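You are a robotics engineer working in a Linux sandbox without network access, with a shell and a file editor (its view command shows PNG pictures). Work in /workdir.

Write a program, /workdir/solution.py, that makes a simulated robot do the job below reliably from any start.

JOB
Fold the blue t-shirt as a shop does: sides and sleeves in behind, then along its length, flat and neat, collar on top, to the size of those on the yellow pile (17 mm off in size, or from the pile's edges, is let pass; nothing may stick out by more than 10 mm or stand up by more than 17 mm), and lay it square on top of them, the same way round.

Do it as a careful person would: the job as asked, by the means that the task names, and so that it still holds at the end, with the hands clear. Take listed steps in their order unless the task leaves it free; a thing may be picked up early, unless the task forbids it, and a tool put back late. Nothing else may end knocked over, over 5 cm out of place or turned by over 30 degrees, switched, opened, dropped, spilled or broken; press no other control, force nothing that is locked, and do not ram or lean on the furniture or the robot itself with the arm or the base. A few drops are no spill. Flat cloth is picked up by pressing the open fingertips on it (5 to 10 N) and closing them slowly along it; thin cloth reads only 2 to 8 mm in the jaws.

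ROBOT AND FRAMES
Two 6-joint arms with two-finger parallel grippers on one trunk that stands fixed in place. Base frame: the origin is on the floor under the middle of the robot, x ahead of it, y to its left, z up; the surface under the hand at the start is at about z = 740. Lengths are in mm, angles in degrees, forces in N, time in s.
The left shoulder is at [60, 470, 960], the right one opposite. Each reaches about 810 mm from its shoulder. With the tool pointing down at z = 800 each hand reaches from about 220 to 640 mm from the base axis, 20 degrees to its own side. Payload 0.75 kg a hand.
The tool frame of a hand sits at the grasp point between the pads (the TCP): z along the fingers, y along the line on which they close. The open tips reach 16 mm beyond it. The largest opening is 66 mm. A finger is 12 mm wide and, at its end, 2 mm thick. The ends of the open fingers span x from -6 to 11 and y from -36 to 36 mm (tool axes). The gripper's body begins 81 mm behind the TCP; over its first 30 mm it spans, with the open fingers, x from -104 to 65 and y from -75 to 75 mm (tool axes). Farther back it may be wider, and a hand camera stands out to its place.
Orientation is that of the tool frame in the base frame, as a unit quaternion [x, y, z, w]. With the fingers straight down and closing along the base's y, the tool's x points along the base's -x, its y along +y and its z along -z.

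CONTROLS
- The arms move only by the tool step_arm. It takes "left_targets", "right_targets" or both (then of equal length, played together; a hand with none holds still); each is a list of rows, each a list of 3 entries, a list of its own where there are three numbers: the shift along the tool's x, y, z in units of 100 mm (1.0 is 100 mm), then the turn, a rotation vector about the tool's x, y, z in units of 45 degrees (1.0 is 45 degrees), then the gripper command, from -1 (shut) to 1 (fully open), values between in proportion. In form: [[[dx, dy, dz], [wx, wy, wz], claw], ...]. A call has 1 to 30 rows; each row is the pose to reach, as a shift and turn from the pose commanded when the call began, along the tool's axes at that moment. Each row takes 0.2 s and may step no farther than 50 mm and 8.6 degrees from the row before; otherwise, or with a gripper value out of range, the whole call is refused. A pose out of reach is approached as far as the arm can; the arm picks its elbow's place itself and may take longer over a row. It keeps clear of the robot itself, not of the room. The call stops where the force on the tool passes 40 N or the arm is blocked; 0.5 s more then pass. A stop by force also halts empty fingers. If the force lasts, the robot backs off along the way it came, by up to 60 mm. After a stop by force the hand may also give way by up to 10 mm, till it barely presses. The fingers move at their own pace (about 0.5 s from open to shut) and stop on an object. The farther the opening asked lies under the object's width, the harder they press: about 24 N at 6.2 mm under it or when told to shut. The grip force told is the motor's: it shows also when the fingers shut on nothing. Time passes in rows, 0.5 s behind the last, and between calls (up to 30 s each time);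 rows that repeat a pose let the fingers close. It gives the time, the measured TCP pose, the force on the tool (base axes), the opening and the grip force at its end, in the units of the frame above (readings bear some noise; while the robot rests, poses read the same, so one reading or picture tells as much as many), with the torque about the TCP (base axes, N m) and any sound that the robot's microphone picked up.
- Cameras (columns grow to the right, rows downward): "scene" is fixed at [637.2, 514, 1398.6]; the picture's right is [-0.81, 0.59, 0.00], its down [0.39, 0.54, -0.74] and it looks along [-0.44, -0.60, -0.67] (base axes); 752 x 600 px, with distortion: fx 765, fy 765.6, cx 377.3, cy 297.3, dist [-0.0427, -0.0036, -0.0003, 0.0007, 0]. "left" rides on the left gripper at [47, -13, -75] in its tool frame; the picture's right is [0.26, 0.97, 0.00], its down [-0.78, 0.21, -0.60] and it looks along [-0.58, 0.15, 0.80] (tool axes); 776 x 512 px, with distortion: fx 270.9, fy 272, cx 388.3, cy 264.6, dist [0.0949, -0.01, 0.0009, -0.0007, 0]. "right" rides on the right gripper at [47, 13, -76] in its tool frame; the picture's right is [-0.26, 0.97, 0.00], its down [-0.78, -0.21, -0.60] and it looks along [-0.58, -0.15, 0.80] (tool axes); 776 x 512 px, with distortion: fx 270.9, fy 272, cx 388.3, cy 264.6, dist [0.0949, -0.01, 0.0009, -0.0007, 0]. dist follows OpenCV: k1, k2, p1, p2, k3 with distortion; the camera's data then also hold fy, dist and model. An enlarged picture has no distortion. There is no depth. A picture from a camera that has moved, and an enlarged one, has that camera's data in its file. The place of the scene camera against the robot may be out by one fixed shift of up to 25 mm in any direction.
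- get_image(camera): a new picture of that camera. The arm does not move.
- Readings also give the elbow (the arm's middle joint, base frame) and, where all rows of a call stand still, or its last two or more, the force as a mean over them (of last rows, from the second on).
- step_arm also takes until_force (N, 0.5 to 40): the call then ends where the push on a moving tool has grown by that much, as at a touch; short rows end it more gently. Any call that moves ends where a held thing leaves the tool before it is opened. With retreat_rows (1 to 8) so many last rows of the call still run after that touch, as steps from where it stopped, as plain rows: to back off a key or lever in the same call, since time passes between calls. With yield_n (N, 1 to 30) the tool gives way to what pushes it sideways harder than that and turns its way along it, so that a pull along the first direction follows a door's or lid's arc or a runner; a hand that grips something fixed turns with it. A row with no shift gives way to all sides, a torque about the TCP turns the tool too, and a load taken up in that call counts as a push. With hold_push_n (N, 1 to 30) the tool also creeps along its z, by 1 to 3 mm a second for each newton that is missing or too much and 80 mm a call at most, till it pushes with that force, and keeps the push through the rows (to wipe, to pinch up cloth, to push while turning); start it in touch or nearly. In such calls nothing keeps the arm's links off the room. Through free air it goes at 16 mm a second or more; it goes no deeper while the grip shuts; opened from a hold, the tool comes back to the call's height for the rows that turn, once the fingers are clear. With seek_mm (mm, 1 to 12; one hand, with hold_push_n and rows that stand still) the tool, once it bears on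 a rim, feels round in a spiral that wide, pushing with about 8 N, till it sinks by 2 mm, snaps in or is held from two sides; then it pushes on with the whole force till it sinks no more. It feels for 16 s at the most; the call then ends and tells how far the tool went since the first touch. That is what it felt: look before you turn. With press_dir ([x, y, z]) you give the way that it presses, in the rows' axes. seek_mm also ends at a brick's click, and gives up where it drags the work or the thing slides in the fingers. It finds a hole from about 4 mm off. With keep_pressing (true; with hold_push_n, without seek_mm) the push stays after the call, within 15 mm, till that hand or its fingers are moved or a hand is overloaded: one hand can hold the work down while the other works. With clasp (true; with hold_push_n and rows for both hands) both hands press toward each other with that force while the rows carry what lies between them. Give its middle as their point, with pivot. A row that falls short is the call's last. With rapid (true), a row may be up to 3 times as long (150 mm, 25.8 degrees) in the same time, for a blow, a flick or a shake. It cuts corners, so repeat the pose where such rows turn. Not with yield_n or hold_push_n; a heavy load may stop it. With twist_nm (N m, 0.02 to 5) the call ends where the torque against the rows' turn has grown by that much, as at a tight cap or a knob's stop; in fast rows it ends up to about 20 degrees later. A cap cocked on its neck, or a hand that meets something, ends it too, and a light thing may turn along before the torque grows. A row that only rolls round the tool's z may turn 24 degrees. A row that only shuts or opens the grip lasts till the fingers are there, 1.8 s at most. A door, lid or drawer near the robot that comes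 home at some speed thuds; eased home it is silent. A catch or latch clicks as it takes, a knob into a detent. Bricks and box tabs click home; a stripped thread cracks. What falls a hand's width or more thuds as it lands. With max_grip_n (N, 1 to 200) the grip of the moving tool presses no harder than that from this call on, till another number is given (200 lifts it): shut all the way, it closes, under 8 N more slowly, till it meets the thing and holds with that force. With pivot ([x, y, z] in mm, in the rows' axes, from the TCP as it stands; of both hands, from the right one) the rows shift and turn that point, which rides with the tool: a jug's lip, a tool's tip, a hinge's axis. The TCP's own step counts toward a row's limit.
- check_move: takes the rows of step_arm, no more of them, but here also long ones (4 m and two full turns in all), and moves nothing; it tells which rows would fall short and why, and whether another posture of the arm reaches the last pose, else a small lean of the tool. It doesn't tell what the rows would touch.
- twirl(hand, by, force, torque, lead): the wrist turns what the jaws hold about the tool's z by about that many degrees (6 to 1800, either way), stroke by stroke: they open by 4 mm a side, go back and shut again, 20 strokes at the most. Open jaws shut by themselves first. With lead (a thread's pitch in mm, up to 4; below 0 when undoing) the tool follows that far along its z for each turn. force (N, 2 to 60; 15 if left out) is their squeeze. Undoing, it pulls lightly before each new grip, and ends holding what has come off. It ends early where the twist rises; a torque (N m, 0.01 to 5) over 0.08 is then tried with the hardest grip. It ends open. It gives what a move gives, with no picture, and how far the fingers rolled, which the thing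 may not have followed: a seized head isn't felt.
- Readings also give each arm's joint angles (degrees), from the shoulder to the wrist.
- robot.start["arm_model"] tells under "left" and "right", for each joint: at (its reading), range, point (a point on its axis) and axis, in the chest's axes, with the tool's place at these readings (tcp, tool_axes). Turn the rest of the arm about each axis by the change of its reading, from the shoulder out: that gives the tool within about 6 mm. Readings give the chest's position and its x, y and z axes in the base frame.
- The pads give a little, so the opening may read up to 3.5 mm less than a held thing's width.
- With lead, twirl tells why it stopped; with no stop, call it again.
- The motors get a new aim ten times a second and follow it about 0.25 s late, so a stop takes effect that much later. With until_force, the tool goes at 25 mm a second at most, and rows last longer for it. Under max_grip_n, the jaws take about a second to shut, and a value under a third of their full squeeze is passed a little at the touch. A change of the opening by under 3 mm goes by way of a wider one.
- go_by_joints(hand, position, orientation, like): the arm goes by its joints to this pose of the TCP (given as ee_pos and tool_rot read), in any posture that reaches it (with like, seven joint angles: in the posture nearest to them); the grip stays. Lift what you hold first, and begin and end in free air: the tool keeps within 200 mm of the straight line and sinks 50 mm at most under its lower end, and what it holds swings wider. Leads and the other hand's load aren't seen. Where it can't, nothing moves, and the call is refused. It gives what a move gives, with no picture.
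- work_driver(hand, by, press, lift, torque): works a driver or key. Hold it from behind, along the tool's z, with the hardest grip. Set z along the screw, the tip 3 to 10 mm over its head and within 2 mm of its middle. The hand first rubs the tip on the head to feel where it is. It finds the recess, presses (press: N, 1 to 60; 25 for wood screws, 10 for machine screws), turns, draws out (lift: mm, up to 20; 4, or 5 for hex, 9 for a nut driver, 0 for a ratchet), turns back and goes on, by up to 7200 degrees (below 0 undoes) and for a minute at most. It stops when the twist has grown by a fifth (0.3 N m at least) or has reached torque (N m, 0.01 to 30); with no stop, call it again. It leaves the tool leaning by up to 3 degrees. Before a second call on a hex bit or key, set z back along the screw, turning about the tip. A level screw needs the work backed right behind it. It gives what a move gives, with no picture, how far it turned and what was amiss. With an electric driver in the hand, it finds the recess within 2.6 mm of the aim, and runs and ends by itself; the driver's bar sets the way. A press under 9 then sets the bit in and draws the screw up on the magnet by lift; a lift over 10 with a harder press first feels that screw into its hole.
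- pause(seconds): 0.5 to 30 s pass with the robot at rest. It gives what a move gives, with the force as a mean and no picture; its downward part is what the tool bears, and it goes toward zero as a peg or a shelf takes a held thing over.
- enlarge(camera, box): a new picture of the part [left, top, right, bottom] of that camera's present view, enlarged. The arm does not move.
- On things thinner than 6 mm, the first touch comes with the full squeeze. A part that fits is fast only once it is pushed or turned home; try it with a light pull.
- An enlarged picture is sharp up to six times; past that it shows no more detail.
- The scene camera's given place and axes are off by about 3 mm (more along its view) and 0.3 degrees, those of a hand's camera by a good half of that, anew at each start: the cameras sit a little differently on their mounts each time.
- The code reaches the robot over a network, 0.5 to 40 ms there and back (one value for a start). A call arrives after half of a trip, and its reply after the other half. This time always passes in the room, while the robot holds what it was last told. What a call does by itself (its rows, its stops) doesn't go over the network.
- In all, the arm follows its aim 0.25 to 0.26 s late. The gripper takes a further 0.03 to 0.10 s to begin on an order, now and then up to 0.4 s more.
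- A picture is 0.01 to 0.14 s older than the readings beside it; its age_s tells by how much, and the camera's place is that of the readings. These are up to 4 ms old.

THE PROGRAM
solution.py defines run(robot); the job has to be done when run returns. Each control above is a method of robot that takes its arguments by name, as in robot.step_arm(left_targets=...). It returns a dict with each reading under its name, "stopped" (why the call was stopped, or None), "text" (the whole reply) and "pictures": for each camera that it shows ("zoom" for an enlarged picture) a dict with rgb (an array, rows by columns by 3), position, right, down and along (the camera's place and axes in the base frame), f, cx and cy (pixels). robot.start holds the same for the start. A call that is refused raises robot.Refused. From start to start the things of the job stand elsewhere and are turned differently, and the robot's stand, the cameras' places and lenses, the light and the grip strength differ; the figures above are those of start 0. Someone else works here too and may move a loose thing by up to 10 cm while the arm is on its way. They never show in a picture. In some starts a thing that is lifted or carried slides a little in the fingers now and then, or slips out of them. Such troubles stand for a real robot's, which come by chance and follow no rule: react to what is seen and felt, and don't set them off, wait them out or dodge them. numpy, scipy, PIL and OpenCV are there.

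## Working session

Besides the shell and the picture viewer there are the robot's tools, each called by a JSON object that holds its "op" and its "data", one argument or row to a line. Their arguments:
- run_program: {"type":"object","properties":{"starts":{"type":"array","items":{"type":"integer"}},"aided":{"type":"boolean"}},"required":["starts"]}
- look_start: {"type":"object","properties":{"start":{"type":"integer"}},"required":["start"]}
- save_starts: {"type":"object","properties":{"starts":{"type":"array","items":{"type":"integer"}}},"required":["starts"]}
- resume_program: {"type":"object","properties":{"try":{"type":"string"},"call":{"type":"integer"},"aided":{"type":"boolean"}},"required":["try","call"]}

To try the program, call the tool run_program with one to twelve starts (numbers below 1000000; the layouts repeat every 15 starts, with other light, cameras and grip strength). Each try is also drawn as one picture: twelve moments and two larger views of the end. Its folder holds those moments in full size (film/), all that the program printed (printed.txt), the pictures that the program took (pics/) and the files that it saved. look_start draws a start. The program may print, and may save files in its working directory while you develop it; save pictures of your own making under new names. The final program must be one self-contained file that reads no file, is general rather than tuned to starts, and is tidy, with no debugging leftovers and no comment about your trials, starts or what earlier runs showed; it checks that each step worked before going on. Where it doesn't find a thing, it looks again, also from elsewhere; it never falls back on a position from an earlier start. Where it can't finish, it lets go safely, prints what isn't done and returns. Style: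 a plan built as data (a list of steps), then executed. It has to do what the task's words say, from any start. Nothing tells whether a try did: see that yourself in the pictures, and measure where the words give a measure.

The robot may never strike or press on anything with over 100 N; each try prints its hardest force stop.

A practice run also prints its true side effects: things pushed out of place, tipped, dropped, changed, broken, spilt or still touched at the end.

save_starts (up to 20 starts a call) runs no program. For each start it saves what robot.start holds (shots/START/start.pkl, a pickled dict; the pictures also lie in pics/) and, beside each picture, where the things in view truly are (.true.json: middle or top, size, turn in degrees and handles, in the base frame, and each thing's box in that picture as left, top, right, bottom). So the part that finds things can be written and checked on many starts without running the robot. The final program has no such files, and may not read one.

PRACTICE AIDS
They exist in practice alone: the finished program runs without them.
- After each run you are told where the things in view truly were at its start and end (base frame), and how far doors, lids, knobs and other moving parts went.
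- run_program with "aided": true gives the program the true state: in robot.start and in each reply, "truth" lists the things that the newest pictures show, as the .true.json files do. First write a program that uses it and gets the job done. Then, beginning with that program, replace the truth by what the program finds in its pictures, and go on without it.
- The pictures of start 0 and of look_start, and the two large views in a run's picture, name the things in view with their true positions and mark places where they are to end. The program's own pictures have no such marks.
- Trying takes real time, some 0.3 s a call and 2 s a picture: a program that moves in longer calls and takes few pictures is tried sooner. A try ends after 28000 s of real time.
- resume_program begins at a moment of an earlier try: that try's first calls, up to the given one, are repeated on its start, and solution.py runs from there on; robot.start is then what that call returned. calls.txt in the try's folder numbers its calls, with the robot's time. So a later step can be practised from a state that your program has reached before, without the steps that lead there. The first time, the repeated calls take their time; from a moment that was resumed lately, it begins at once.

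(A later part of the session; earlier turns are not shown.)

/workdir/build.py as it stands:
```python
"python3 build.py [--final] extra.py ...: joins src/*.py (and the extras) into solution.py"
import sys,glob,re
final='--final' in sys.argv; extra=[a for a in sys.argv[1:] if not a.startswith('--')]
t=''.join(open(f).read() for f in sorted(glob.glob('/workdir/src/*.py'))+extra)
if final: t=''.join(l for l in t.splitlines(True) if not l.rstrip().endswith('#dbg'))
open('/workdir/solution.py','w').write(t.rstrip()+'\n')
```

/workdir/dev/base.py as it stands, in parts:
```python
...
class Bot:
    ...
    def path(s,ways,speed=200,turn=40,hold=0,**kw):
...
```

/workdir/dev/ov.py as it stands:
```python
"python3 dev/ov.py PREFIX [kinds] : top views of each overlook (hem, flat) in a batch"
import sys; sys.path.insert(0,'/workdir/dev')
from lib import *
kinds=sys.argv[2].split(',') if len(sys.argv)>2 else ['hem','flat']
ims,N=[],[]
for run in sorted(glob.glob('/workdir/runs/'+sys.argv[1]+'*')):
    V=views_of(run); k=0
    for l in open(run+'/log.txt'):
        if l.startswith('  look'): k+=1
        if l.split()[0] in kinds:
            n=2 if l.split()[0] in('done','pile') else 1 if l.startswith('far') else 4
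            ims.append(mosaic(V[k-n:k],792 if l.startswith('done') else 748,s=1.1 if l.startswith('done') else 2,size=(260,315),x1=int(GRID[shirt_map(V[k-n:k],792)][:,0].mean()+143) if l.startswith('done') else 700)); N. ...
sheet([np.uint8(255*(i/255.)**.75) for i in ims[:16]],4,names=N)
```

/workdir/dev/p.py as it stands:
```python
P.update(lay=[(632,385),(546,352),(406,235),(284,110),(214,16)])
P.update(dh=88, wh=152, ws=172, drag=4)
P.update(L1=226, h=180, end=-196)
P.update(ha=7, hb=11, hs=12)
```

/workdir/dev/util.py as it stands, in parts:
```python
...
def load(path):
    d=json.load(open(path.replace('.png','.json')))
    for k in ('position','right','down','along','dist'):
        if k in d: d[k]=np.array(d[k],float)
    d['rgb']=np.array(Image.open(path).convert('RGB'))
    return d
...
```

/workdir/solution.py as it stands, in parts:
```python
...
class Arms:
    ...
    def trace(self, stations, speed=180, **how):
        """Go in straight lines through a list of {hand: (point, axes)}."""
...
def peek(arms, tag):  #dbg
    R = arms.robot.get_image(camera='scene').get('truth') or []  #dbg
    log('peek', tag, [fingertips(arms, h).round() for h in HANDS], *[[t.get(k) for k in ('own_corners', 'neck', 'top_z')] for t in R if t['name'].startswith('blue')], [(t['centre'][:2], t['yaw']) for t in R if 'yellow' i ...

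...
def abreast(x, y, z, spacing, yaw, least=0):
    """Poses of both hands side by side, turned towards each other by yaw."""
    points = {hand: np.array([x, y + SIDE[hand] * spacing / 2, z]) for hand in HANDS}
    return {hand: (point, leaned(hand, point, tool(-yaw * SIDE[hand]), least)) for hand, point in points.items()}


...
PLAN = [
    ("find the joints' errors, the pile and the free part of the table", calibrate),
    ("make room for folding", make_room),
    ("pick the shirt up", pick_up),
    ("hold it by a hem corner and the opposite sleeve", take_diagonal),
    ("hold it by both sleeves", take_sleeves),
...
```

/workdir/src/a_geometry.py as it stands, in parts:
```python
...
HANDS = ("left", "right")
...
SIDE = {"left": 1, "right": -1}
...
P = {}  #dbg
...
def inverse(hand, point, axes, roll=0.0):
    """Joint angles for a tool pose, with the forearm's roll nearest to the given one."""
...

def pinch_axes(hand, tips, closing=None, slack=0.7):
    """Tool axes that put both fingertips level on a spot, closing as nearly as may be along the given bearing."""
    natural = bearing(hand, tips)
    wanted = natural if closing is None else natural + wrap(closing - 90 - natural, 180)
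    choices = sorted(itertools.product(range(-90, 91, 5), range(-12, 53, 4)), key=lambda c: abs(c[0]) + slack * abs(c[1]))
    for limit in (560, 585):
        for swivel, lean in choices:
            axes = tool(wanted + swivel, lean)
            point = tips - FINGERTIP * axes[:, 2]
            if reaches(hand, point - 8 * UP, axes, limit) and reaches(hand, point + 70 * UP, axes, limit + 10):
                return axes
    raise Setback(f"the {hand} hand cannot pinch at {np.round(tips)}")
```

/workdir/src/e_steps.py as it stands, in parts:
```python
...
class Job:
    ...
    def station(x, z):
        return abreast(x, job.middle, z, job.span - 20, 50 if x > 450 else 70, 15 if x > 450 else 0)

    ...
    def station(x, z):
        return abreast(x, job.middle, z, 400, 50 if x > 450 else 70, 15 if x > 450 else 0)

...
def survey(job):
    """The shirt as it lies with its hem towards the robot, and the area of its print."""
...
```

```bash
cd /workdir; cat src/e_steps.py
```

```text
# ---------------------------------------------------------------- steps

class Job:
    """What the steps hand on to one another."""

    def __init__(self, robot):
        self.arms = Arms(robot)
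        self.pile = None
        self.pile_home = None
        self.strip = None
        self.topped = False
        self.near_edge = self.left_edge = self.right_bound = None
        self.middle = 0.0
        self.line = 0.0
        self.first_pinch = None
        self.holder = None
        self.held_by_tip = False
        self.span = None


def calibrate(job):
    arms, views = job.arms, {hand: [] for hand in HANDS}
    for x, y, z, yaw, lean in ((330, 300, 1100, 0, 0), (420, 340, 1130, 65, 45), (400, 300, 1000, 20, 15),
                               (330, 260, 970, -65, 15), (330, 280, 1100, -95, 30)):
        arms.swing({hand: (mirrored(hand, x, y, z), tool(SIDE[hand] * yaw, lean)) for hand in HANDS}, jaws=OPEN)
        for hand in HANDS:
            views[hand].append(arms.look(hand))
    for hand in HANDS:
        arms.zero[hand] = joint_zeros(views[hand])
    job.pile = pile_outline(views["left"])
    job.right_bound = right_bound(views["left"] + views["right"], job.pile.points[:, 1].min() - 80)
    job.near_edge, job.left_edge = table_edges(views["left"] + views["right"], job.pile)
    log('zero', arms.zero, 'bound', job.right_bound, job.near_edge, job.left_edge, job.pile.centre)  #dbg


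def make_room(job):
    """Slide the pile to the left if it stands where the shirt is to be folded, and choose the line for that."""
    pile = find_pile(job)
    job.pile_home = job.pile_home or tuple(pile.centre)
    shift = min(180 - pile.points[:, 1].min(), job.left_edge - 68 - pile.centre[1])
    if shift > 25:
        move_pile(job, 1, pile.centre[1] + shift, 25)
    left = job.pile.points[:, 1].min()
    job.middle = np.clip(max((job.right_bound + left) / 2, left - 260), -120, 60)
    job.line = np.clip(min(left - 180, max(job.right_bound + 240, -5)), -50, 15)
    log('lane', job.middle, job.line)  #dbg


def lift(job, hand):
    """Raise one hand with its cloth towards the middle of the lane."""
    arms = job.arms
    above = at((arms.place(hand)[:2] + (440, job.middle / 2)) / 2, 1080)
    arms.trace([arms.shifted({hand: 70 * UP}), {hand: (above, leaned(hand, above, tool(bearing(hand, above)), 30))}])


def put_down(job):
    hand, arms = job.holder, job.arms
    lift(job, hand)
    arms.trace([{hand: carrying(hand, at((430, job.middle), 860), tool(bearing(hand, (430, job.middle))))}])
    let_go(arms, [hand], OPEN)


def pick_up(job):
    arms = job.arms
    if job.first_pinch:
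        (hand, spot), heights, job.first_pinch = job.first_pinch, [TABLE], None
    else:
        views = overlook(arms, job.middle)
        depth = ndimage.distance_transform_edt(shirt_map(views, TABLE + 25))
        inner = GRID[depth > 0.6 * depth.max()]
        spot = inner[np.linalg.norm(inner - (400, 0), axis=1).argmin()]
        hand, heights = "left" if length(spot - SHOULDER["left"][:2]) < 700 else "right", [TABLE + 25, TABLE]
    arms.swing({OTHER[hand]: rest_pose(OTHER[hand])})
    for z in heights:
        if pinch(arms, {hand: (at(spot, z), pinch_axes(hand, at(spot, z)), 50)}, press=z == TABLE):
            break
    check_hold(arms, [hand])
    lift(job, hand)
    job.holder, job.held_by_tip = hand, len(heights) == 1


def take_diagonal(job):
    """From tip to lowest tip, until the hands hold a hem corner and the opposite sleeve."""
    arms = job.arms
    depths = itertools.cycle((2, -22, 14))
    depth = next(depths)
    for _ in range(7):
        hang(arms, job.holder)
        span = grab_lowest(arms, job.holder, depth)
        log('span', span)  #dbg
        if span is None:
            depth = next(depths)
            continue
        depth = 2
        points = {hand: np.array([470, job.middle / 2 + SIDE[hand] * max(span - 50, 240) / 2, 1230]) for hand in HANDS}
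        arms.swing({hand: (point, leaned(hand, point, tool(bearing(hand, point)), 40)) for hand, point in points.items()})
        check_hold(arms)
        if job.held_by_tip and span > 420:
            job.span = span
            return
        arms.shift({job.holder: 20 * UP}, 40, jaws=OPEN)
        job.holder, job.held_by_tip = OTHER[job.holder], True
    put_down(job)
    raise Setback("the shirt does not hang out to its full length")


def take_sleeves(job):
    """Lay the loose sleeve on the table and change the hem corner for it: it lies on that corner's side."""
    arms = job.arms

    def station(x, z):
        return abreast(x, job.middle, z, job.span - 20, 50 if x > 450 else 70, 15 if x > 450 else 0)

    def far_tip(view, hand):
        points = GRID[shirt_map([view])] - (0, job.middle)
        return outermost(points[points[:, 0] > points[:, 0].max() - 110], heading(28 * SIDE[hand]))

    arms.trace([station(520, 1140)], rest=3)
    arms.trace([station(515, 1080), station(400, 920), station(325, 860), station(285, 835)], 160)
    check_hold(arms)
    view = arms.look_from_afar()
    hand = max(HANDS, key=lambda hand: far_tip(view, hand) @ heading(28 * SIDE[hand]))
    log('far scene', hand, [(far_tip(view, h), far_tip(view, h) @ heading(28 * SIDE[h])) for h in HANDS]); peek(arms, 'diag')  #dbg
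    let_go(arms, [hand])
    point = np.array([430, job.middle + SIDE[hand] * 190, 1150])
    arms.swing({hand: (point, leaned(hand, point, tool(-25 * SIDE[hand], 20)))}, jaws=OPEN)
    view = arms.look(hand)
    tip = far_tip(view, hand)
    log('far tip', hand, tip)  #dbg
    if SIDE[hand] * tip[1] < 35:
        job.holder = OTHER[hand]
        lift(job, job.holder)
        return take_diagonal
    tip, points = tip + (0, job.middle), GRID[shirt_map([view])]
    outward = angle_of(tip - points[np.linalg.norm(points - tip, axis=1) < 50].mean(0))
    spot = at(tip - 14 * heading(outward), TABLE)
    pinch(arms, {hand: (spot, pinch_axes(hand, spot, outward, 1.5), 44)})
    check_hold(arms)
    arms.shift({hand: 80 * UP for hand in HANDS})


def lay_by_sleeves(job):
    """Spread the hem out near the robot."""
    arms = job.arms

    def station(x, z):
        return abreast(x, job.middle, z, 400, 50 if x > 450 else 70, 15 if x > 450 else 0)

    arms.trace([station(390, 1100), station(295, 1170)], rest=4)
    arms.trace([station(300, 1100), station(430, 935), station(495, 870), station(530, 830)], 160)
    check_hold(arms)
    let_go(arms, HANDS)


def turn_over(job, corners):
    """Begin again with a hand across the shirt at the other hem corner, which ends with the other face up."""
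    hand = "left" if corners["left"][1] + corners["right"][1] > 0 else "right"
    spot = corners[OTHER[hand]] + (14, 16 * SIDE[hand])
    job.first_pinch = hand, np.maximum(spot, (262, -np.inf))
    return pick_up


def hem_corners(mask):
    points = GRID[mask]
    points = points[points[:, 0] < points[:, 0].min() + 110]
    return {hand: outermost(points, heading(140 * SIDE[hand])) for hand in HANDS}


def take_hem(job):
    """Pinch both hem corners, provided that the front lies up."""
    arms = job.arms
    views = overlook(arms, job.middle)
    mask = shirt_map(views)
    corners = hem_corners(mask)
    across = corners["left"] - corners["right"]
    ahead = angle_of(across) - 90
    peek(arms, 'spread'); log('hem', corners, length(across), ahead, 'print', print_area(views, mask))  #dbg
    if not 265 < length(across) < 340 or abs(ahead) > 30:
        raise Setback("the hem does not lie spread out")
    if print_area(views, mask) < 300:
        return turn_over(job, corners)
    inside = {hand: P['ha'] * heading(ahead) - P['hb'] * heading(ahead + 90 * SIDE[hand]) for hand in HANDS}
    spots = {hand: at(corners[hand] + inside[hand], TABLE) for hand in HANDS}
    pinch(arms, {hand: (spots[hand], pinch_axes(hand, spots[hand], ahead + 90, 0.3), 36) for hand in HANDS},
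          closer_tip({hand: ahead + 135 * SIDE[hand] for hand in HANDS}, inside))
    log('widths', [arms.reading[h + '_width'] for h in HANDS], [arms.aim(h)[1][:, 1] for h in HANDS])  #dbg
    check_hold(arms)
    job.span = length(fingertips(arms, "left") - fingertips(arms, "right"))
    arms.shift({hand: 70 * UP for hand in HANDS})


def lay_flat(job):
    """Let the collar touch down far away and draw the shirt flat towards the robot, front up."""
    arms = job.arms
    on = np.clip(job.near_edge - 235, 0, 20)

    def station(x, height):
        return abreast(x + on, job.line, TABLE + 32 + height, job.span + P['hs'], 5 if x < 500 else 25)

    arms.trace([station(360, 250), station(480, 470), station(630, 470)], rest=4)
    peek(arms, 'hang')  #dbg
    arms.trace([station(x, height) for x, height in P['lay']], 140)
    check_hold(arms)
    let_go(arms, HANDS)


def survey(job):
    """The shirt as it lies with its hem towards the robot, and the area of its print."""
    views = overlook(job.arms, job.line)
    mask = shirt_map(views)
    shirt = Outline(mask, 0)
    peek(job.arms, 'flat'); S = [a for a in range(30, 390, 50) if a + 25 < shirt.size[0]]; log('flat', shirt.near, shirt.size, 'collar', shirt.collar(shirt.middle(40, 80)), print_area(views, mask), 'left', [round(shirt.edge('left', a, a + 20)) for a in S], 'right', [round(shirt.edge('right', a, a + 20)) for a in S])  #dbg
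    return shirt, print_area(views, mask)


def turn_under(arms, grips, outward, opening, drag):
    """Lift the cloth by a line so that the flap outside it hangs, and lay it down again with the flap beneath.

    grips: {hand: (spot on the line, tool axes, depth of the flap there, room to move inward)}.
    """
    pinch(arms, {hand: (spot, axes, opening) for hand, (spot, axes, _, _) in grips.items()})
    log('widths', [arms.reading[h + '_width'] for h in HANDS])  #dbg
    check_hold(arms)
    taut = {hand: 3 * heading(angle_of(grips[hand][0] - grips[OTHER[hand]][0])) for hand in HANDS}

    def station(inward, height, shift=np.zeros(3)):
        return {hand: carrying(hand, spot + shift + at(taut[hand] - inward * min(depth + 8, room) * heading(outward),
                                                       height * (depth + 20)), axes, 582)
                for hand, (spot, axes, depth, room) in grips.items()}

    arms.trace([station(0.1, 0.4), station(0.5, 0.83), station(1, 1)], 120, rest=2)
    peek(arms, 'up')  #dbg
    arms.trace([station(0.9, 0.83), station(0.45, 0.57), station(0.16, 0.34)], 100)
    arms.trace([arms.trued(station(0, 0, at(drag, 14)))], 70)
    check_hold(arms)
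    let_go(arms, HANDS)


def tuck_side(job, shirt, hand, hem, shoulder, drag):
    """Turn one side under along the line between two places across the shirt, at its hem and at its shoulder."""
    near = OTHER[hand]
    far_spot = at(shirt.point(shirt.ends(shoulder)[1] - 16, shoulder), TABLE)
    near_spot = at(shirt.point(max(shirt.ends(hem)[0] + 24, job.near_edge + 12 - shirt.near), hem), TABLE)
    ahead = angle_of(far_spot - near_spot)
    forward_reach, side_reach = np.abs(far_spot - SHOULDER[hand])[:2]
    grips = {hand: (far_spot, pinch_axes(hand, far_spot, ahead + 90, 0.4), 130,
                    np.sqrt(768 ** 2 - forward_reach ** 2) - side_reach),
             near: (near_spot, leaned(near, near_spot + 10 * UP, tool(ahead, -12), 0, 590), P['dh'], np.inf)}
    log('tuck', far_spot, near_spot, drag)  #dbg
    turn_under(job.arms, grips, 90 * SIDE[hand], 34, (np.clip(job.near_edge + 22 - near_spot[0], 0, 15), SIDE[hand] * drag))
    job.arms.swing({hand: rest_pose(hand)})
    job.arms.swing({near: rest_pose(near)})


def tuck_right(job):
    shirt, printed = survey(job)
    middle = shirt.middle(40, 80)
    if printed < P.get('print', 400):
        return turn_over(job, {hand: shirt.point(0, middle + 150 * SIDE[hand]) for hand in HANDS})
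    tuck_side(job, shirt, "right", middle - P['wh'] / 2 + 8, shirt.collar(middle) - P['ws'] / 2 + 8, P['drag'])


def tuck_left(job):
    shirt, _ = survey(job)
    hem, shoulder = shirt.edge("right", 30, 70), shirt.edge("right", 340, 380)
    tuck_side(job, shirt, "left", hem + P['wh'] - 8, shoulder + P['ws'] - 8, P['drag'])


def find_pile(job):
    job.pile = pile_outline(view_pile(job.arms, job.pile.centre), job.topped)
    log('pile', job.pile.centre, job.pile.ahead, job.pile.size); peek(job.arms, 'pile')  #dbg
    return job.pile


def move_pile(job, axis, goal, slack):
    """Slide the pile along x (0) or y (1) to a goal."""
    for _ in range(3):
        shift = (goal - job.pile.centre[axis]) * np.eye(2)[axis]
        if length(shift) < slack:
            return
        push_pile(job.arms, job.pile.centre, shift)
        job.pile.centre = job.pile.centre + shift
        find_pile(job)
    raise Setback("the pile does not slide to where it should")


def draw_pile_near(job):
    """Slide the pile up to the strip, so near to the robot that the right hand reaches past its far edge."""
    job.strip = strip = survey(job)[0]
    beside = strip.points[strip.points[:, 0] < 540, 1].max() + PACKET[1] / 2 + 18
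    job.arms.swing({"right": rest_pose("right")})
    pile = find_pile(job)
    beside = beside if pile.centre[1] > beside + 15 else pile.centre[1]
    farthest = SHOULDER["right"][0] + np.sqrt(775 ** 2 - (beside - 52 - SHOULDER["right"][1]) ** 2) - PACKET[0] / 2 - 32
    move_pile(job, 0, min(pile.centre[0], farthest, 400), 12)
    move_pile(job, 1, beside, 15)


def lay_on_pile(job):
    """Raise the strip where the fold is to be, take it behind the pile and draw it over the far edge."""
    arms, pile, strip = job.arms, job.pile, job.strip
    strip.straighten((40, 80), (300, 360))
    along = strip.size[0] - P['L1']
    line, half = strip.middle(along - 20, along + 20), strip.width(along - 20, along + 20) / 2 - 30
    pinch(arms, {hand: (at(strip.point(along, line + SIDE[hand] * half), TABLE), sideways(hand, strip.ahead, 80, lean), 64)
                 for hand, lean in (("left", 24), ("right", 32))})
    log('widths', [arms.reading[h + '_width'] for h in HANDS], half, strip.ahead)  #dbg
    check_hold(arms)

    def station(middle, ahead, height):
        spots = {hand: at(middle + SIDE[hand] * (half + 2) * heading(ahead + 90), TABLE + height) for hand in HANDS}
        yaws = {hand: max(70, SIDE[hand] * (ahead - bearing(hand, spots[hand]))) for hand in HANDS}
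        return {hand: carrying(hand, spots[hand], sideways(hand, ahead, yaws[hand], 32), 590) for hand in HANDS}

    def over(beyond, height):
        return arms.trued(station(far_edge + beyond * pile.axes[0], pile.ahead, height))

    start, far_edge = strip.point(along, line), pile.centre + PACKET[0] / 2 * pile.axes[0]
    on = max(110, far_edge[0] + 62 - start[0])
    arms.trace([station(start + part * on * strip.axes[0], strip.ahead, height)
                for part, height in ((0.2, 60), (0.6, 125), (1, P['h']))], 100)
    peek(arms, 'hung')  #dbg
    halfway = np.array([far_edge[0] + 55, (start[1] + far_edge[1]) / 2])
    arms.trace([arms.trued(station(halfway, pile.ahead, P['h'])), over(28, P['h'])], 100)
    peek(arms, 'behind')  #dbg
    arms.trace([over(-20, 170), over(-60, 155), over(-120, 122), over(-160, 95)], 100)
    arms.trace([over(-185, 72), over(P['end'], 62)], 70)
    peek(arms, 'laid'); log('widths', [arms.reading[h + '_width'] for h in HANDS])  #dbg
    check_hold(arms)
    let_go(arms, HANDS, 50)
    job.topped = True
    arms.swing({hand: rest_pose(hand) for hand in HANDS})
    arms.swing({'right': (np.array([pile.centre[0] + 10, pile.centre[1] - 255, 865]), tool(75, 60))}); arms.look('right'); arms.swing({'right': rest_pose('right')})  #dbg
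    done = Outline(shirt_map(view_pile(arms, pile.centre), TABLE + PILE_HEIGHT + 12), pile.ahead)  #dbg
    log('done', done.centre - pile.centre, done.size, 'widths', [round(done.width(a, a + 10)) for a in range(15, 190, 40)]); peek(arms, 'done')  #dbg


def put_pile_back(job):
    for axis in (1, 0):
        move_pile(job, axis, job.pile_home[axis], 20)
```

```bash
cd /workdir; cat dev/g1.py; echo ----; cat dev/resume.py; echo ----; cat dev/last.sh dev/fin.sh; echo ----; grep -n "peek\|hem \|flat \|widths" runs/103_start42/log.txt runs/102_start42/log.txt | cut -c1-330; echo; sed -n '/^def lay_by_sleeves/,/^def turn_over/p' old/src_0900/e_steps.py; python3 - <<'E'
import json,glob
f=sorted(glob.glob('shots/0/pics/*scene*.true.json'))[0]
for t in json.load(open(f)) if isinstance(json.load(open(f)),list) else json.load(open(f))['things']:
    print({k:v for k,v in t.items() if k!='box'})
E
```

```text
def resleeve(job):
    arms = job.arms
    job.line = -5
    spots = {'left': at((293, 232), TABLE), 'right': at((292, -222), TABLE)}
    pinch(arms, {h: (s, pinch_axes(h, s, 90, 1.5), 44) for h, s in spots.items()})
    check_hold(arms); arms.shift({hand: 80 * UP for hand in HANDS})
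PLAN.insert([a for _, a in PLAN].index(lay_by_sleeves), ('x', resleeve))
STOP_AT = ('pick_up', 'take_diagonal')
----
"python3 dev/resume.py RUN CALL(state number) [STEP] [python lines...] : builds solution.py that goes on from that state"
import sys,base64,subprocess,pickle
run,n=sys.argv[1:3]; raw=open(f'/workdir/runs/{run}/state_{n}.pkl','rb').read()
step=sys.argv[3] if len(sys.argv)>3 and sys.argv[3]!='-' else pickle.loads(raw)[2]
open('/workdir/dev/_r.py','w').write(f'''
import base64
STATE=pickle.loads(base64.b64decode({base64.b64encode(raw)!r}))
def RESUME(job,actions):
    vars(job).update(STATE[0]); vars(job.arms).update(STATE[1]); job.setbacks=0
    d=job.pile or dict(centre=np.array([400,335.])); job.pile=Outline.__new__(Outline); vars(job.pile).update(d)
    if isinstance(job.strip, dict): d=job.strip; job.strip=Outline.__new__(Outline); vars(job.strip).update(d)
    return [a.__name__ for a in actions].index({step!r})
_run=run
def run(robot):
    robot.start=STATE[1]['reading']; _run(robot)
'''+'\n'.join(open(a).read() if a.endswith('.py') else a for a in sys.argv[4:])+'\n')
subprocess.run(['python3','/workdir/build.py','/workdir/dev/_r.py']); tm=pickle.loads(raw)[1]['reading']['time']; print('resume',run,'call',[l.split()[0] for l in open(f'/workdir/runs/{run}/calls.txt') if l.split()[0].isdigit() and abs(float(l.split()[1])-tm)<.11],step)
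----
#!/bin/bash
# last.sh STEP scene-idx hand-idx [z]
cd /workdir; rm -f view/a.png; R=${R:-$(ls runs | tail -1)}; echo $R
dev/sl.sh $R $1 | grep -v "^left_\|^right_\|joints allow\|^chest" | sed 's/\. *\]/]/g; s/\.,/,/g; s/  */ /g; s/(\[/[/g; s/\])/]/g; s/, /,/g'
[ -n "$2" ] && python3 dev/sc.py $R "$2" "$3" $4
#!/bin/bash
# fin.sh STEP scene-idx : log + scene pictures, final top view and side view
cd /workdir; date; R=$(ls runs | tail -1); dev/last.sh $1 | grep -v truth | cut -c1-220
python3 - <<F
import sys; sys.path.insert(0,'/workdir/dev')
from lib import *
run='/workdir/runs/$R'; fs=sorted(glob.glob(run+'/pics/*scene.png')); V=views_of(run)
def crop(im):
    l=np.log(im+6.); m=ndimage.binary_opening(l[...,2]-l[...,0]>.55,iterations=2); r,c=np.nonzero(m)
    if len(r)<50: return cv2.resize(im,(420,335))
    r0=int(np.clip(np.median(r)-170,0,im.shape[0]-335)); c0=int(np.clip(np.median(c)-210,0,im.shape[1]-420)); return im[r0:r0+335,c0:c0+420]
ims=[crop(load(fs[i])['rgb']) for i in $2 if -len(fs)<=i<len(fs)]
ims.append(mosaic(V[-2:],795,s=1,size=(335,420),x1=int(GRID[shirt_map(V[-2:],795)][:,0].mean()+167)))
im=V[-3].rgb[::-1,::-1]; l=np.log(im+6.); r,c=np.nonzero(ndimage.binary_opening(l[...,2]-l[...,0]>.55,iterations=2))
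if len(r)>50:
    r0=int(np.clip(np.median(r)-80,0,512-168)); c0=int(np.clip((c.min()+c.max())/2-115,0,776-230)); ims.append(cv2.resize(im[r0:r0+183,c0:c0+230],(420,335),interpolation=cv2.INTER_CUBIC))
sheet([np.uint8(255*(i/255.)**.7) for i in ims],3)
F
----
runs/103_start42/log.txt:27:===== take_hem call 15 t 305.4
runs/103_start42/log.txt:40:peek spread [array([ 298.,  171., 1154.]), array([ 296., -164., 1153.])] [[[306.0, 121.0, 742.0], [311.0, -184.0, 741.0], [576.0, -212.0, 749.0], [545.0, 199.0, 747.0]], [542.0, -10.0, 742.0], 788.0] [([410.0, 312.0], -83.0)]
runs/103_start42/log.txt:41:hem {'left': array([291.6, 115.5]), 'right': array([ 275.7, -187.7])} 303.5 -2.9 print 676.0
runs/103_start42/log.txt:61:widths [6.8, 6.5] [array([0.1, 1. , 0. ]), array([0.1, 1. , 0. ])]
runs/103_start42/log.txt:64:===== lay_flat call 31 t 325.6
runs/103_start42/log.txt:67:peek hang [array([ 642.,  133., 1218.]), array([ 643., -140., 1222.])] [[[639.0, 132.0, 1207.0], [667.0, -147.0, 1228.0], [638.0, -169.0, 954.0], [637.0, 148.0, 985.0]], [648.0, 29.0, 890.0], 1244.0] []
runs/103_start42/log.txt:87:peek flat [array([ 293.,  161., 1152.]), array([ 296., -173., 1152.])] [[[200.0, 147.0, 741.0], [218.0, -154.0, 742.0], [480.0, -180.0, 741.0], [417.0, 159.0, 742.0]], [566.0, 34.0, 742.0], 785.0] [([410.0, 312.0], -83.0)]
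runs/103_start42/log.txt:88:flat 181.0 [408. 412.] collar 52.0 1160.0 left [156, 162, 168, 174, 191, 211, 175, 109] right [-152, -150, -150, -148, -175, -195, -171, -30]
runs/103_start42/log.txt:103:widths [5.0, 4.3]
runs/103_start42/log.txt:106:peek up [array([216.,  37., 827.]), array([552., 118., 870.])] [[[196.0, 131.0, 742.0], [211.0, 0.0, 757.0], [514.0, 5.0, 749.0], [424.0, 162.0, 742.0]], [564.0, 136.0, 818.0], 877.0] [([410.0, 312.0], -83.0)]
runs/103_start42/log.txt:131:peek flat [array([ 293.,  164., 1156.]), array([ 294., -173., 1152.])] [[[198.0, 127.0, 741.0], [221.0, -52.0, 741.0], [524.0, -24.0, 741.0], [429.0, 163.0, 742.0]], [582.0, 22.0, 742.0], 776.0] [([410.0, 312.0], -83.0)]
runs/103_start42/log.txt:132:flat 179.0 [418. 304.] collar 10.0 976.0 left [139, 150, 160, 167, 186, 197, 192, 126] right [-89, -82, -76, -69, -60, -52, -46, -40]
runs/103_start42/log.txt:149:widths [3.2, 7.2]
runs/103_start42/log.txt:152:peek up [array([559.,  -9., 869.]), array([213., -40., 827.])] [[[190.0, -23.0, 776.0], [219.0, -48.0, 742.0], [522.0, -22.0, 743.0], [498.0, 60.0, 748.0]], [578.0, -7.0, 789.0], 873.0] [([410.0, 312.0], -83.0)]
runs/103_start42/log.txt:176:peek flat [array([ 293.,  166., 1158.]), array([ 295., -173., 1154.])] [[[210.0, 0.0, 742.0], [223.0, -44.0, 742.0], [529.0, -19.0, 742.0], [506.0, 66.0, 741.0]], [587.0, 36.0, 742.0], 777.0] [([410.0, 312.0], -83.0)]
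runs/103_start42/log.txt:177:flat 183.0 [428. 226.] collar 18.0 832.0 left [65, 75, 89, 98, 106, 114, 125, 131] right [-81, -73, -66, -60, -50, -43, -37, -28]
runs/103_start42/log.txt:186:peek pile [array([ 345.,  369., 1117.]), array([ 331., -298., 1076.])] [[[210.0, 0.0, 742.0], [223.0, -44.0, 742.0], [529.0, -19.0, 742.0], [506.0, 66.0, 741.0]], [587.0, 36.0, 742.0], 777.0] [([410.0, 312.0], -83.0)]
runs/103_start42/log.txt:191:peek push [array([553., 328., 750.]), array([ 330., -299., 1076.])] [[[210.0, 0.0, 742.0], [223.0, -44.0, 742.0], [529.0, -19.0, 742.0], [506.0, 66.0, 741.0]], [587.0, 36.0, 742.0], 777.0] [([410.0, 312.0], -83.0)]
runs/103_start42/log.txt:203:peek pile [array([ 302.,  369., 1120.]), array([ 331., -300., 1076.])] [[[210.0, 0.0, 742.0], [223.0, -44.0, 742.0], [529.0, -19.0, 742.0], [506.0, 66.0, 741.0]], [587.0, 36.0, 742.0], 777.0] [([319.0, 325.0], -87.0)]
runs/103_start42/log.txt:208:peek push [array([317., 461., 753.]), array([ 330., -300., 1076.])] [[[210.0, 0.0, 742.0], [223.0, -44.0, 742.0], [529.0, -19.0, 742.0], [506.0, 66.0, 741.0]], [587.0, 36.0, 742.0], 777.0] [([319.0, 325.0], -87.0)]
runs/103_start42/log.txt:220:peek pile [array([ 301.,  280., 1119.]), array([ 330., -300., 1076.])] [[[210.0, 0.0, 742.0], [223.0, -44.0, 742.0], [529.0, -19.0, 742.0], [506.0, 66.0, 741.0]], [587.0, 36.0, 742.0], 777.0] [([318.0, 232.0], -90.0)]
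runs/103_start42/log.txt:237:widths [7.2, 6.8] 47.7 9.3
runs/103_start42/log.txt:240:peek hung [array([485.,  91., 898.]), array([501.,  -6., 904.])] [[[432.0, 50.0, 742.0], [445.0, -25.0, 742.0], [494.0, -12.0, 754.0], [498.0, 37.0, 769.0]], [566.0, 2.0, 742.0], 922.0] [([318.0, 232.0], -90.0)]
runs/103_start42/log.txt:243:peek behind [array([472., 288., 923.]), array([471., 196., 911.])] [[[466.0, 286.0, 742.0], [478.0, 160.0, 742.0], [480.0, 224.0, 768.0], [488.0, 257.0, 785.0]], [520.0, 208.0, 746.0], 943.0] [([318.0, 232.0], -90.0)]
runs/103_start42/log.txt:248:peek laid [array([239., 292., 801.]), array([242., 192., 793.])] [[[407.0, 297.0, 796.0], [414.0, 155.0, 808.0], [395.0, 220.0, 797.0], [369.0, 257.0, 805.0]], [414.0, 217.0, 798.0], 828.0] [([318.0, 232.0], -90.0)]
runs/103_start42/log.txt:249:widths [6.8, 6.5]
runs/103_start42/log.txt:266:done [13. -1.] [224. 192.] widths [144, 162, 168, 182, 188]
runs/103_start42/log.txt:267:peek done [array([ 303.,  287., 1119.]), array([ 330., -298., 1073.])] [[[410.0, 297.0, 792.0], [421.0, 157.0, 803.0], [397.0, 221.0, 793.0], [371.0, 257.0, 803.0]], [419.0, 218.0, 796.0], 828.0] [([318.0, 232.0], -90.0)]
runs/103_start42/log.txt:273:peek push [array([322., 121., 751.]), array([ 330., -298., 1074.])] [[[410.0, 297.0, 792.0], [421.0, 157.0, 803.0], [397.0, 221.0, 793.0], [371.0, 257.0, 803.0]], [419.0, 218.0, 796.0], 828.0] [([318.0, 232.0], -90.0)]
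runs/103_start42/log.txt:285:peek pile [array([ 302.,  369., 1119.]), array([ 331., -298., 1076.])] [[[411.0, 387.0, 792.0], [430.0, 248.0, 802.0], [402.0, 310.0, 793.0], [374.0, 345.0, 803.0]], [424.0, 309.0, 795.0], 828.0] [([322.0, 314.0], -87.0)]
runs/103_start42/log.txt:291:peek push [array([213., 325., 779.]), array([ 331., -298., 1076.])] [[[411.0, 387.0, 791.0], [430.0, 248.0, 801.0], [403.0, 310.0, 792.0], [375.0, 345.0, 803.0]], [424.0, 309.0, 794.0], 827.0] [([323.0, 314.0], -87.0)]
runs/103_start42/log.txt:303:peek pile [array([ 342.,  369., 1118.]), array([ 331., -298., 1077.])] [[[489.0, 383.0, 792.0], [507.0, 244.0, 799.0], [480.0, 306.0, 793.0], [452.0, 341.0, 803.0]], [502.0, 304.0, 794.0], 828.0] [([391.0, 310.0], -87.0)]
runs/102_start42/log.txt:1:===== take_hem call 1 t 276.9
runs/102_start42/log.txt:14:peek spread [array([ 295.,  174., 1152.]), array([ 295., -163., 1153.])] [[[491.0, 130.0, 743.0], [488.0, -173.0, 750.0], [294.0, -229.0, 746.0], [296.0, 236.0, 741.0]], [398.0, -6.0, 759.0], 771.0] [([410.0, 312.0], -83.0)]
runs/102_start42/log.txt:15:hem {'left': array([512.4, 133.5]), 'right': array([ 486. , -170.4])} 305.0 -4.9 print 0.0
runs/102_start42/log.txt:38:widths [6.8, 2.2] [array([0.3, 1. , 0. ]), array([-0.1,  1. , -0. ])]
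runs/102_start42/log.txt:41:===== lay_flat call 21 t 300.5
runs/102_start42/log.txt:44:peek hang [array([ 658.,  150., 1219.]), array([ 659., -114., 1219.])] [[[650.0, 133.0, 1208.0], [657.0, -122.0, 1217.0], [659.0, -145.0, 861.0], [645.0, 155.0, 872.0]], [618.0, 23.0, 801.0], 1228.0] []
runs/102_start42/log.txt:64:peek flat [array([ 297.,  181., 1155.]), array([ 297., -151., 1152.])] [[[233.0, 164.0, 759.0], [238.0, -131.0, 771.0], [503.0, -193.0, 751.0], [492.0, 183.0, 763.0]], [567.0, 51.0, 742.0], 780.0] [([410.0, 312.0], -83.0)]
runs/102_start42/log.txt:65:flat 189.0 [404. 446.] collar 64.0 0.0 left [174, 180, 184, 194, 221, 239, 198] right [-134, -132, -130, -128, -175, -201, -148]
runs/102_start42/log.txt:166:peek diag [array([282., 241., 812.]), array([ 286., -232.,  810.])] [[[274.0, 251.0, 811.0], [478.0, 48.0, 749.0], [302.0, -249.0, 788.0], [484.0, 134.0, 741.0]], [423.0, -113.0, 742.0], 842.0] [([410.0, 312.0], -83.0)]
runs/102_start42/log.txt:222:===== take_hem call 124 t 492.5
runs/102_start42/log.txt:235:peek spread [array([ 296.,  171., 1153.]), array([ 295., -163., 1153.])] [[[418.0, 199.0, 749.0], [323.0, 103.0, 767.0], [300.0, -230.0, 753.0], [300.0, 169.0, 743.0]], [297.0, -79.0, 742.0], 793.0] [([410.0, 312.0], -83.0)]
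runs/102_start42/log.txt:236:hem {'left': array([438.7, 200.4]), 'right': array([322.9, -28.9])} 256.8 -26.7 print 64.0
runs/102_start42/log.txt:237:SETBACK the hem does not lie spread out
runs/102_start42/log.txt:238:peek setback [array([ 296.,  171., 1153.]), array([ 295., -163., 1153.])] [[[418.0, 199.0, 749.0], [323.0, 103.0, 767.0], [300.0, -230.0, 753.0], [300.0, 169.0, 743.0]], [297.0, -79.0, 742.0], 793.0] [([410.0, 312.0], -83.0)]

def lay_by_sleeves(job):
    """Spread the hem out, away from the robot."""
    arms = job.arms

    def station(x, z):
        return abreast(x, job.middle, z, 400, 50 if x > 450 else 70, 15 if x > 450 else 0)

    arms.trace([station(430, 1100), station(515, 1170)], rest=4)
    arms.trace([station(510, 1100), station(380, 935), station(315, 870), station(280, 825)], 160)
    check_hold(arms)
    let_go(arms, HANDS)


def turn_over(job, hem_middle, ahead):
{'name': 'blue t-shirt', 'centre': [482.0, 110.0, 768.0], 'corners': [[362.0, 56.0, 744.0], [509.0, -7.0, 757.0], [579.0, 182.0, 755.0], [480.0, 209.0, 783.0]], 'top_z': 819.0, 'own_corners': [[515.0, 40.0, 742.0], [441.0, 100.0, 741.0], [560.0, 149.0, 741.0], [531.0, 112.0, 776.0]], 'lies_open': 0.22, 'neck': [524.0, 123.0, 769.0]}
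{'name': 'folded yellow t-shirt', 'centre': [415.0, 335.0, 771.0], 'size': [189.0, 229.0, 21.0], 'yaw': -86.0, 'tilt': 0, 'foot_top_z': [761.0, 782.0]}
{'name': 'folded yellow t-shirt', 'centre': [428.0, 342.0, 750.0], 'size': [189.0, 229.0, 21.0], 'yaw': -89.0, 'tilt': 0, 'foot_top_z': [738.0, 762.0]}
{'name': 'red tape gun', 'centre': [589.0, -256.0, 769.0], 'size': [307.0, 125.0, 58.0], 'yaw': 10.0, 'tilt': 0, 'foot_top_z': [740.0, 798.0], 'handles': [[500.0, -289.0, 769.0]]}
{'name': 'brown carton left bottom flap', 'centre': [305.0, -405.0, 749.0], 'handles': [[270.0, -432.0, 750.0]], 'moves': 'turns', 'axis': [0.0, -1.0, 0.03], 'pivot': [348.0, -405.0, 749.0], 'now': 0.0, 'shut_open': [90.0, 0.0]}
{'name': 'brown carton left wall', 'centre': [395.0, -405.0, 749.0], 'moves': 'turns', 'axis': [-1.0, 0.0, 0.0], 'pivot': [395.0, -490.0, 750.0], 'now': 2.0, 'shut_open': [90.0, 0.0]}
{'name': 'brown carton left top flap', 'centre': [485.0, -405.0, 749.0], 'handles': [[520.0, -405.0, 749.0]], 'moves': 'turns', 'axis': [0.0, 1.0, -0.03], 'pivot': [442.0, -405.0, 749.0], 'now': 0.0, 'shut_open': [90.0, 0.0]}
```

```bash
cd /workdir; cp -r src old/src_1020; python3 - <<'E'
import sys; sys.path.insert(0,'dev'); from ed import sub
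sub('e_steps.py',
("""    arms.trace([station(390, 1100), station(295, 1170)], rest=4)
    arms.trace([station(300, 1100), station(430, 935), station(495, 870), station(530, 830)], 160)
""","""    arms.trace([station(360, 1100), station(240, 1195)], rest=4)
    peek(arms, 'sleeves')  #dbg
    arms.trace([station(350, 1110), station(490, 985), station(585, 895)], 160)
"""),
("pinch_axes(hand, spots[hand], ahead + 90, 0.3), 36)","pinch_axes(hand, spots[hand], ahead + P['hc'] * SIDE[hand], 0.3, P['hl']), P['ho'])"),
("job.span + P['hs'], 5 if x < 500 else 25)","job.span + P['hs'], P['y0'] if x < 500 else P['y1'])"),
("""    arms.trace([station(x, height) for x, height in P['lay']], 140)
""","""    arms.trace([station(x, height) for x, height in P['lay']], 140)
    peek(arms, 'down')  #dbg
"""))
sub('a_geometry.py',("def pinch_axes(hand, tips, closing=None, slack=0.7):","def pinch_axes(hand, tips, closing=None, slack=0.7, best_lean=0):"),
("key=lambda c: abs(c[0]) + slack * abs(c[1]))","key=lambda c: abs(c[0]) + slack * abs(c[1] - best_lean))"))
E
cat > dev/s1.py <<'E'
def look_flat(job): survey(job)
PLAN.insert([a for _, a in PLAN].index(tuck_right), ('x', look_flat))
STOP_AT = ('pick_up', 'take_diagonal', 'tuck_right')
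E
cat >> dev/p.py <<'E'
P.update(hc=0, hl=0, ho=30, ha=16, hb=13, y0=85, y1=90)
P.update(lay=[(625,375),(546,340),(406,225),(284,105),(218,14)])
E
python3 build.py dev/p.py >/dev/null; python3 - <<'E'
import sys; sys.path.insert(0,'/workdir')
exec(open('/workdir/solution.py').read())
for h in HANDS:
    s=np.array([300,140*SIDE[h],740.])
    a=pinch_axes(h,s,0,0.3,0); print(h,a.round(2).tolist(), inverse(h,s,a).round())
for x,hh in [(360,250),(480,470),(630,470)]+P['lay']:
    r=abreast(x,-5,772+hh,290,85 if x<500 else 90)
    print(x,hh,[(r[h][1][:,2].round(2).tolist(), r[h][1][:,1].round(2).tolist(),inverse(h,*r[h]).round().tolist()) for h in HANDS[:1]])
for x,z in [(360,1100),(240,1195),(350,1110),(490,985),(585,895)]:
  for m in (-100,0,50):
    r=abreast(x,m,z,400,50 if x>450 else 70,15 if x>450 else 0)
    print(x,z,m,[inverse(h,*r[h]).round().tolist() for h in HANDS])
E
```

```text
left [[-0.0, 1.0, 0.0], [1.0, 0.0, 0.0], [0.0, 0.0, -1.0]] [-54.  35. 107.   0.  39.  36.]
right [[-0.0, -1.0, 0.0], [-1.0, 0.0, 0.0], [0.0, 0.0, -1.0]] [ 54.  35. 107.   0.  39. -36.]
360 250 [([0.0, 0.0, -1.0], [1.0, 0.09, 0.0], [-48.0, 17.0, 74.0, 0.0, 89.0, 37.0])]
480 470 [([0.58, -0.46, -0.67], [0.81, 0.24, 0.54], [-38.0, 11.0, 53.0, 0.0, 68.0, 47.0])]
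630 470 [([0.81, -0.47, -0.34], [0.51, 0.29, 0.81], [-30.0, 28.0, 40.0, 0.0, 42.0, 60.0])]
625 375 [([0.72, -0.42, -0.56], [0.67, 0.19, 0.72], [-30.0, 28.0, 49.0, -0.0, 46.0, 60.0])]
546 340 [([0.49, -0.33, -0.81], [0.87, 0.09, 0.49], [-34.0, 24.0, 54.0, -0.0, 66.0, 56.0])]
406 225 [([0.0, 0.0, -1.0], [1.0, 0.09, 0.0], [-44.0, 24.0, 68.0, 0.0, 88.0, 41.0])]
284 105 [([0.0, 0.0, -1.0], [1.0, 0.09, 0.0], [-56.0, 16.0, 105.0, 0.0, 59.0, 29.0])]
218 14 [([0.0, 0.0, -1.0], [1.0, 0.09, 0.0], [-64.0, 23.0, 117.0, 0.0, 41.0, 21.0])]
360 1100 -100 [[-51.0, 22.0, 52.0, -0.0, 100.0, 19.0], [30.0, -2.0, 85.0, 0.0, 97.0, -40.0]]
360 1100 0 [[-42.0, 9.0, 70.0, 0.0, 100.0, 28.0], [42.0, 9.0, 70.0, 0.0, 100.0, -28.0]]
360 1100 50 [[-36.0, 3.0, 79.0, 0.0, 98.0, 34.0], [47.0, 17.0, 59.0, 0.0, 104.0, -23.0]]
240 1195 -100 [[-64.0, 9.0, 52.0, -0.0, 107.0, 6.0], [43.0, -16.0, 80.0, 0.0, 116.0, -27.0]]
240 1195 0 [[-56.0, -1.0, 64.0, 0.0, 117.0, 14.0], [56.0, -1.0, 64.0, 0.0, 117.0, -14.0]]
240 1195 50 [[-51.0, -9.0, 73.0, 0.0, 115.0, 19.0], [61.0, 7.0, 54.0, 0.0, 117.0, -9.0]]
350 1110 -100 [[-52.0, 21.0, 52.0, 0.0, 101.0, 18.0], [30.0, -4.0, 85.0, 0.0, 99.0, -40.0]]
350 1110 0 [[-43.0, 8.0, 70.0, 0.0, 102.0, 27.0], [43.0, 8.0, 70.0, 0.0, 102.0, -27.0]]
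350 1110 50 [[-37.0, 2.0, 78.0, 0.0, 100.0, 33.0], [48.0, 16.0, 58.0, 0.0, 105.0, -22.0]]
490 985 -100 [[-41.0, 34.0, 56.0, 0.0, 75.0, 9.0], [22.0, 11.0, 91.0, 0.0, 63.0, -28.0]]
490 985 0 [[-32.0, 20.0, 78.0, -0.0, 67.0, 18.0], [32.0, 20.0, 78.0, 0.0, 67.0, -18.0]]
490 985 50 [[-27.0, 15.0, 86.0, -0.0, 64.0, 23.0], [37.0, 26.0, 69.0, -0.0, 70.0, -13.0]]
585 895 -100 [[-35.0, 47.0, 51.0, 0.0, 57.0, 15.0], [18.0, 33.0, 74.0, 0.0, 57.0, -32.0]]
585 895 0 [[-27.0, 42.0, 59.0, -0.0, 64.0, 23.0], [27.0, 42.0, 59.0, 0.0, 64.0, -23.0]]
585 895 50 [[-23.0, 37.0, 68.0, 0.0, 60.0, 27.0], [31.0, 45.0, 54.0, -0.0, 62.0, -19.0]]
```

```bash
cd /workdir; python3 dev/resume.py 101_start42 182 resleeve dev/p.py dev/g1.py dev/s1.py
```

```text
resume 101_start42 call ['181'] resleeve
```

{"op": "resume_program", "data": {
  "try": "101_start42",
  "call": 181,
  "aided": true
}}

```text
start 42: the program ran to its end; ended at 343 s after 45 calls; force stops 0; side effects: none; picture: runs/104_start42/film.png
truly, at the start (base frame, mm): blue t-shirt middle [380.0, 63.0, 768.0], its own corners (two of the hem, then the upper outer ends) [[443.0, 17.0, 742.0], [348.0, 35.0, 741.0], [430.0, 134.0, 741.0], [422.0, 89.0, 777.0]], the middle of its top edge [411.0, 95.0, 769.0], 22% lying open; folded yellow t-shirt middle [410.0, 312.0, 771.0], turned -83.0 degrees; folded yellow t-shirt middle [422.0, 321.0, 750.0], turned -85.0 degrees; red tape gun middle [539.0, -306.0, 769.0], turned 10.0 degrees; light switch rocker middle [734.0, 270.0, 1193.0], turned to 7.0 degrees (shut -7.0, open 7.0); brown carton left wall middle [345.0, -455.0, 749.0], turned to 2.0 degrees (shut 90.0, open 0.0); brown carton left bottom flap middle [255.0, -455.0, 749.0], turned to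 0.0 degrees (shut 90.0, open 0.0); brown carton left top flap middle [435.0, -455.0, 749.0], turned to 0.0 degrees (shut 90.0, open 0.0)
truly, at the end (base frame, mm): blue t-shirt middle [407.0, -16.0, 745.0], its own corners (two of the hem, then the upper outer ends) [[189.0, 147.0, 742.0], [223.0, -166.0, 742.0], [476.0, -201.0, 742.0], [488.0, 165.0, 741.0]], the middle of its top edge [605.0, -23.0, 742.0], 90% lying open; folded yellow t-shirt middle [410.0, 312.0, 771.0], turned -83.0 degrees
truly, parts that move: light switch rocker turns from -7 (shut) to 7 (open) degrees: 7 at the start, 7 to 7 on the way, 7 at the end; brown carton left wall turns from 90 (shut) to 0 (open) degrees: 2 at the start, 2 to 2 on the way, 2 at the end; brown carton left bottom flap turns from 90 (shut) to 0 (open) degrees: 0 at the start, 0 to 0 on the way, 0 at the end; brown carton left top flap turns from 90 (shut) to 0 (open) degrees: 0 at the start, 0 to 0 on the way, 0 at the end; brown carton front bottom flap turns from 90 (shut) to 0 (open) degrees: 0 at the start, 0 to 0 on the way, 0 at the end; brown carton front top flap turns from 90 (shut) to 0 (open) degrees: 0 at the start, 0 to 0 on the way, 0 at the end; brown carton back bottom flap turns from 90 (shut) to 0 (open) degrees: 0 at the start, 0 to 0 on the way, 0 at the end; brown carton back wall turns from 90 (shut) to 0 (open) degrees: 178 at the start, 178 to 178 on the way, 178 at the end
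```

```bash
cd /workdir; R=$(ls runs | tail -1); grep "peek\|^hem \|^flat \|widths\|STOP\|SETB\|=====" runs/$R/log.txt | cut -c1-260; python3 dev/sc.py $R "[0,1,2,3,4]" ""; cp view/a.png view/b.png; python3 dev/ov.py $R hem,flat
```

```text
===== resleeve call 1 t 276.9
===== lay_by_sleeves call 11 t 290.8
peek sleeves [array([ 243.,  203., 1167.]), array([ 244., -193., 1169.])] [[[235.0, 120.0, 837.0], [248.0, -191.0, 863.0], [252.0, -196.0, 1181.0], [242.0, 184.0, 1166.0]], [272.0, -16.0, 1035.0], 1199.0] []
===== take_hem call 16 t 303.2
peek spread [array([ 296.,  170., 1155.]), array([ 295., -165., 1152.])] [[[361.0, 122.0, 742.0], [392.0, -184.0, 741.0], [598.0, -231.0, 770.0], [582.0, 212.0, 751.0]], [636.0, -19.0, 742.0], 789.0] [([410.0, 312.0], -83.0)]
hem {'left': array([370.3, 128.4]), 'right': array([ 369.3, -185.2])} 313.5 -0.1 print 572.0
widths [2.2, 7.6] [array([ 1., -0., -0.]), array([-1.,  0.,  0.])]
===== lay_flat call 33 t 324.3
peek hang [array([ 645.,  135., 1220.]), array([ 642., -142., 1218.])] [[[644.0, 129.0, 1209.0], [652.0, -147.0, 1216.0], [673.0, -206.0, 930.0], [645.0, 153.0, 894.0]], [637.0, -46.0, 831.0], 1232.0] []
peek down [array([217., 145., 767.]), array([ 221., -156.,  769.])] [[[209.0, 154.0, 763.0], [228.0, -163.0, 766.0], [476.0, -201.0, 742.0], [488.0, 165.0, 741.0]], [605.0, -23.0, 742.0], 780.0] [([410.0, 312.0], -83.0)]
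===== look_flat call 39 t 338.5
peek flat [array([ 293.,  165., 1155.]), array([ 294., -171., 1154.])] [[[189.0, 147.0, 742.0], [223.0, -166.0, 742.0], [476.0, -201.0, 742.0], [488.0, 165.0, 741.0]], [605.0, -23.0, 742.0], 769.0] [([410.0, 312.0], -83.0)]
flat 185.0 [438. 412.] collar -29.9 1096.0 left [158, 156, 156, 156, 154, 178, 187, 159] right [-174, -176, -176, -177, -182, -218, -201, -134]
===== tuck_right call 46 t 342.9
```

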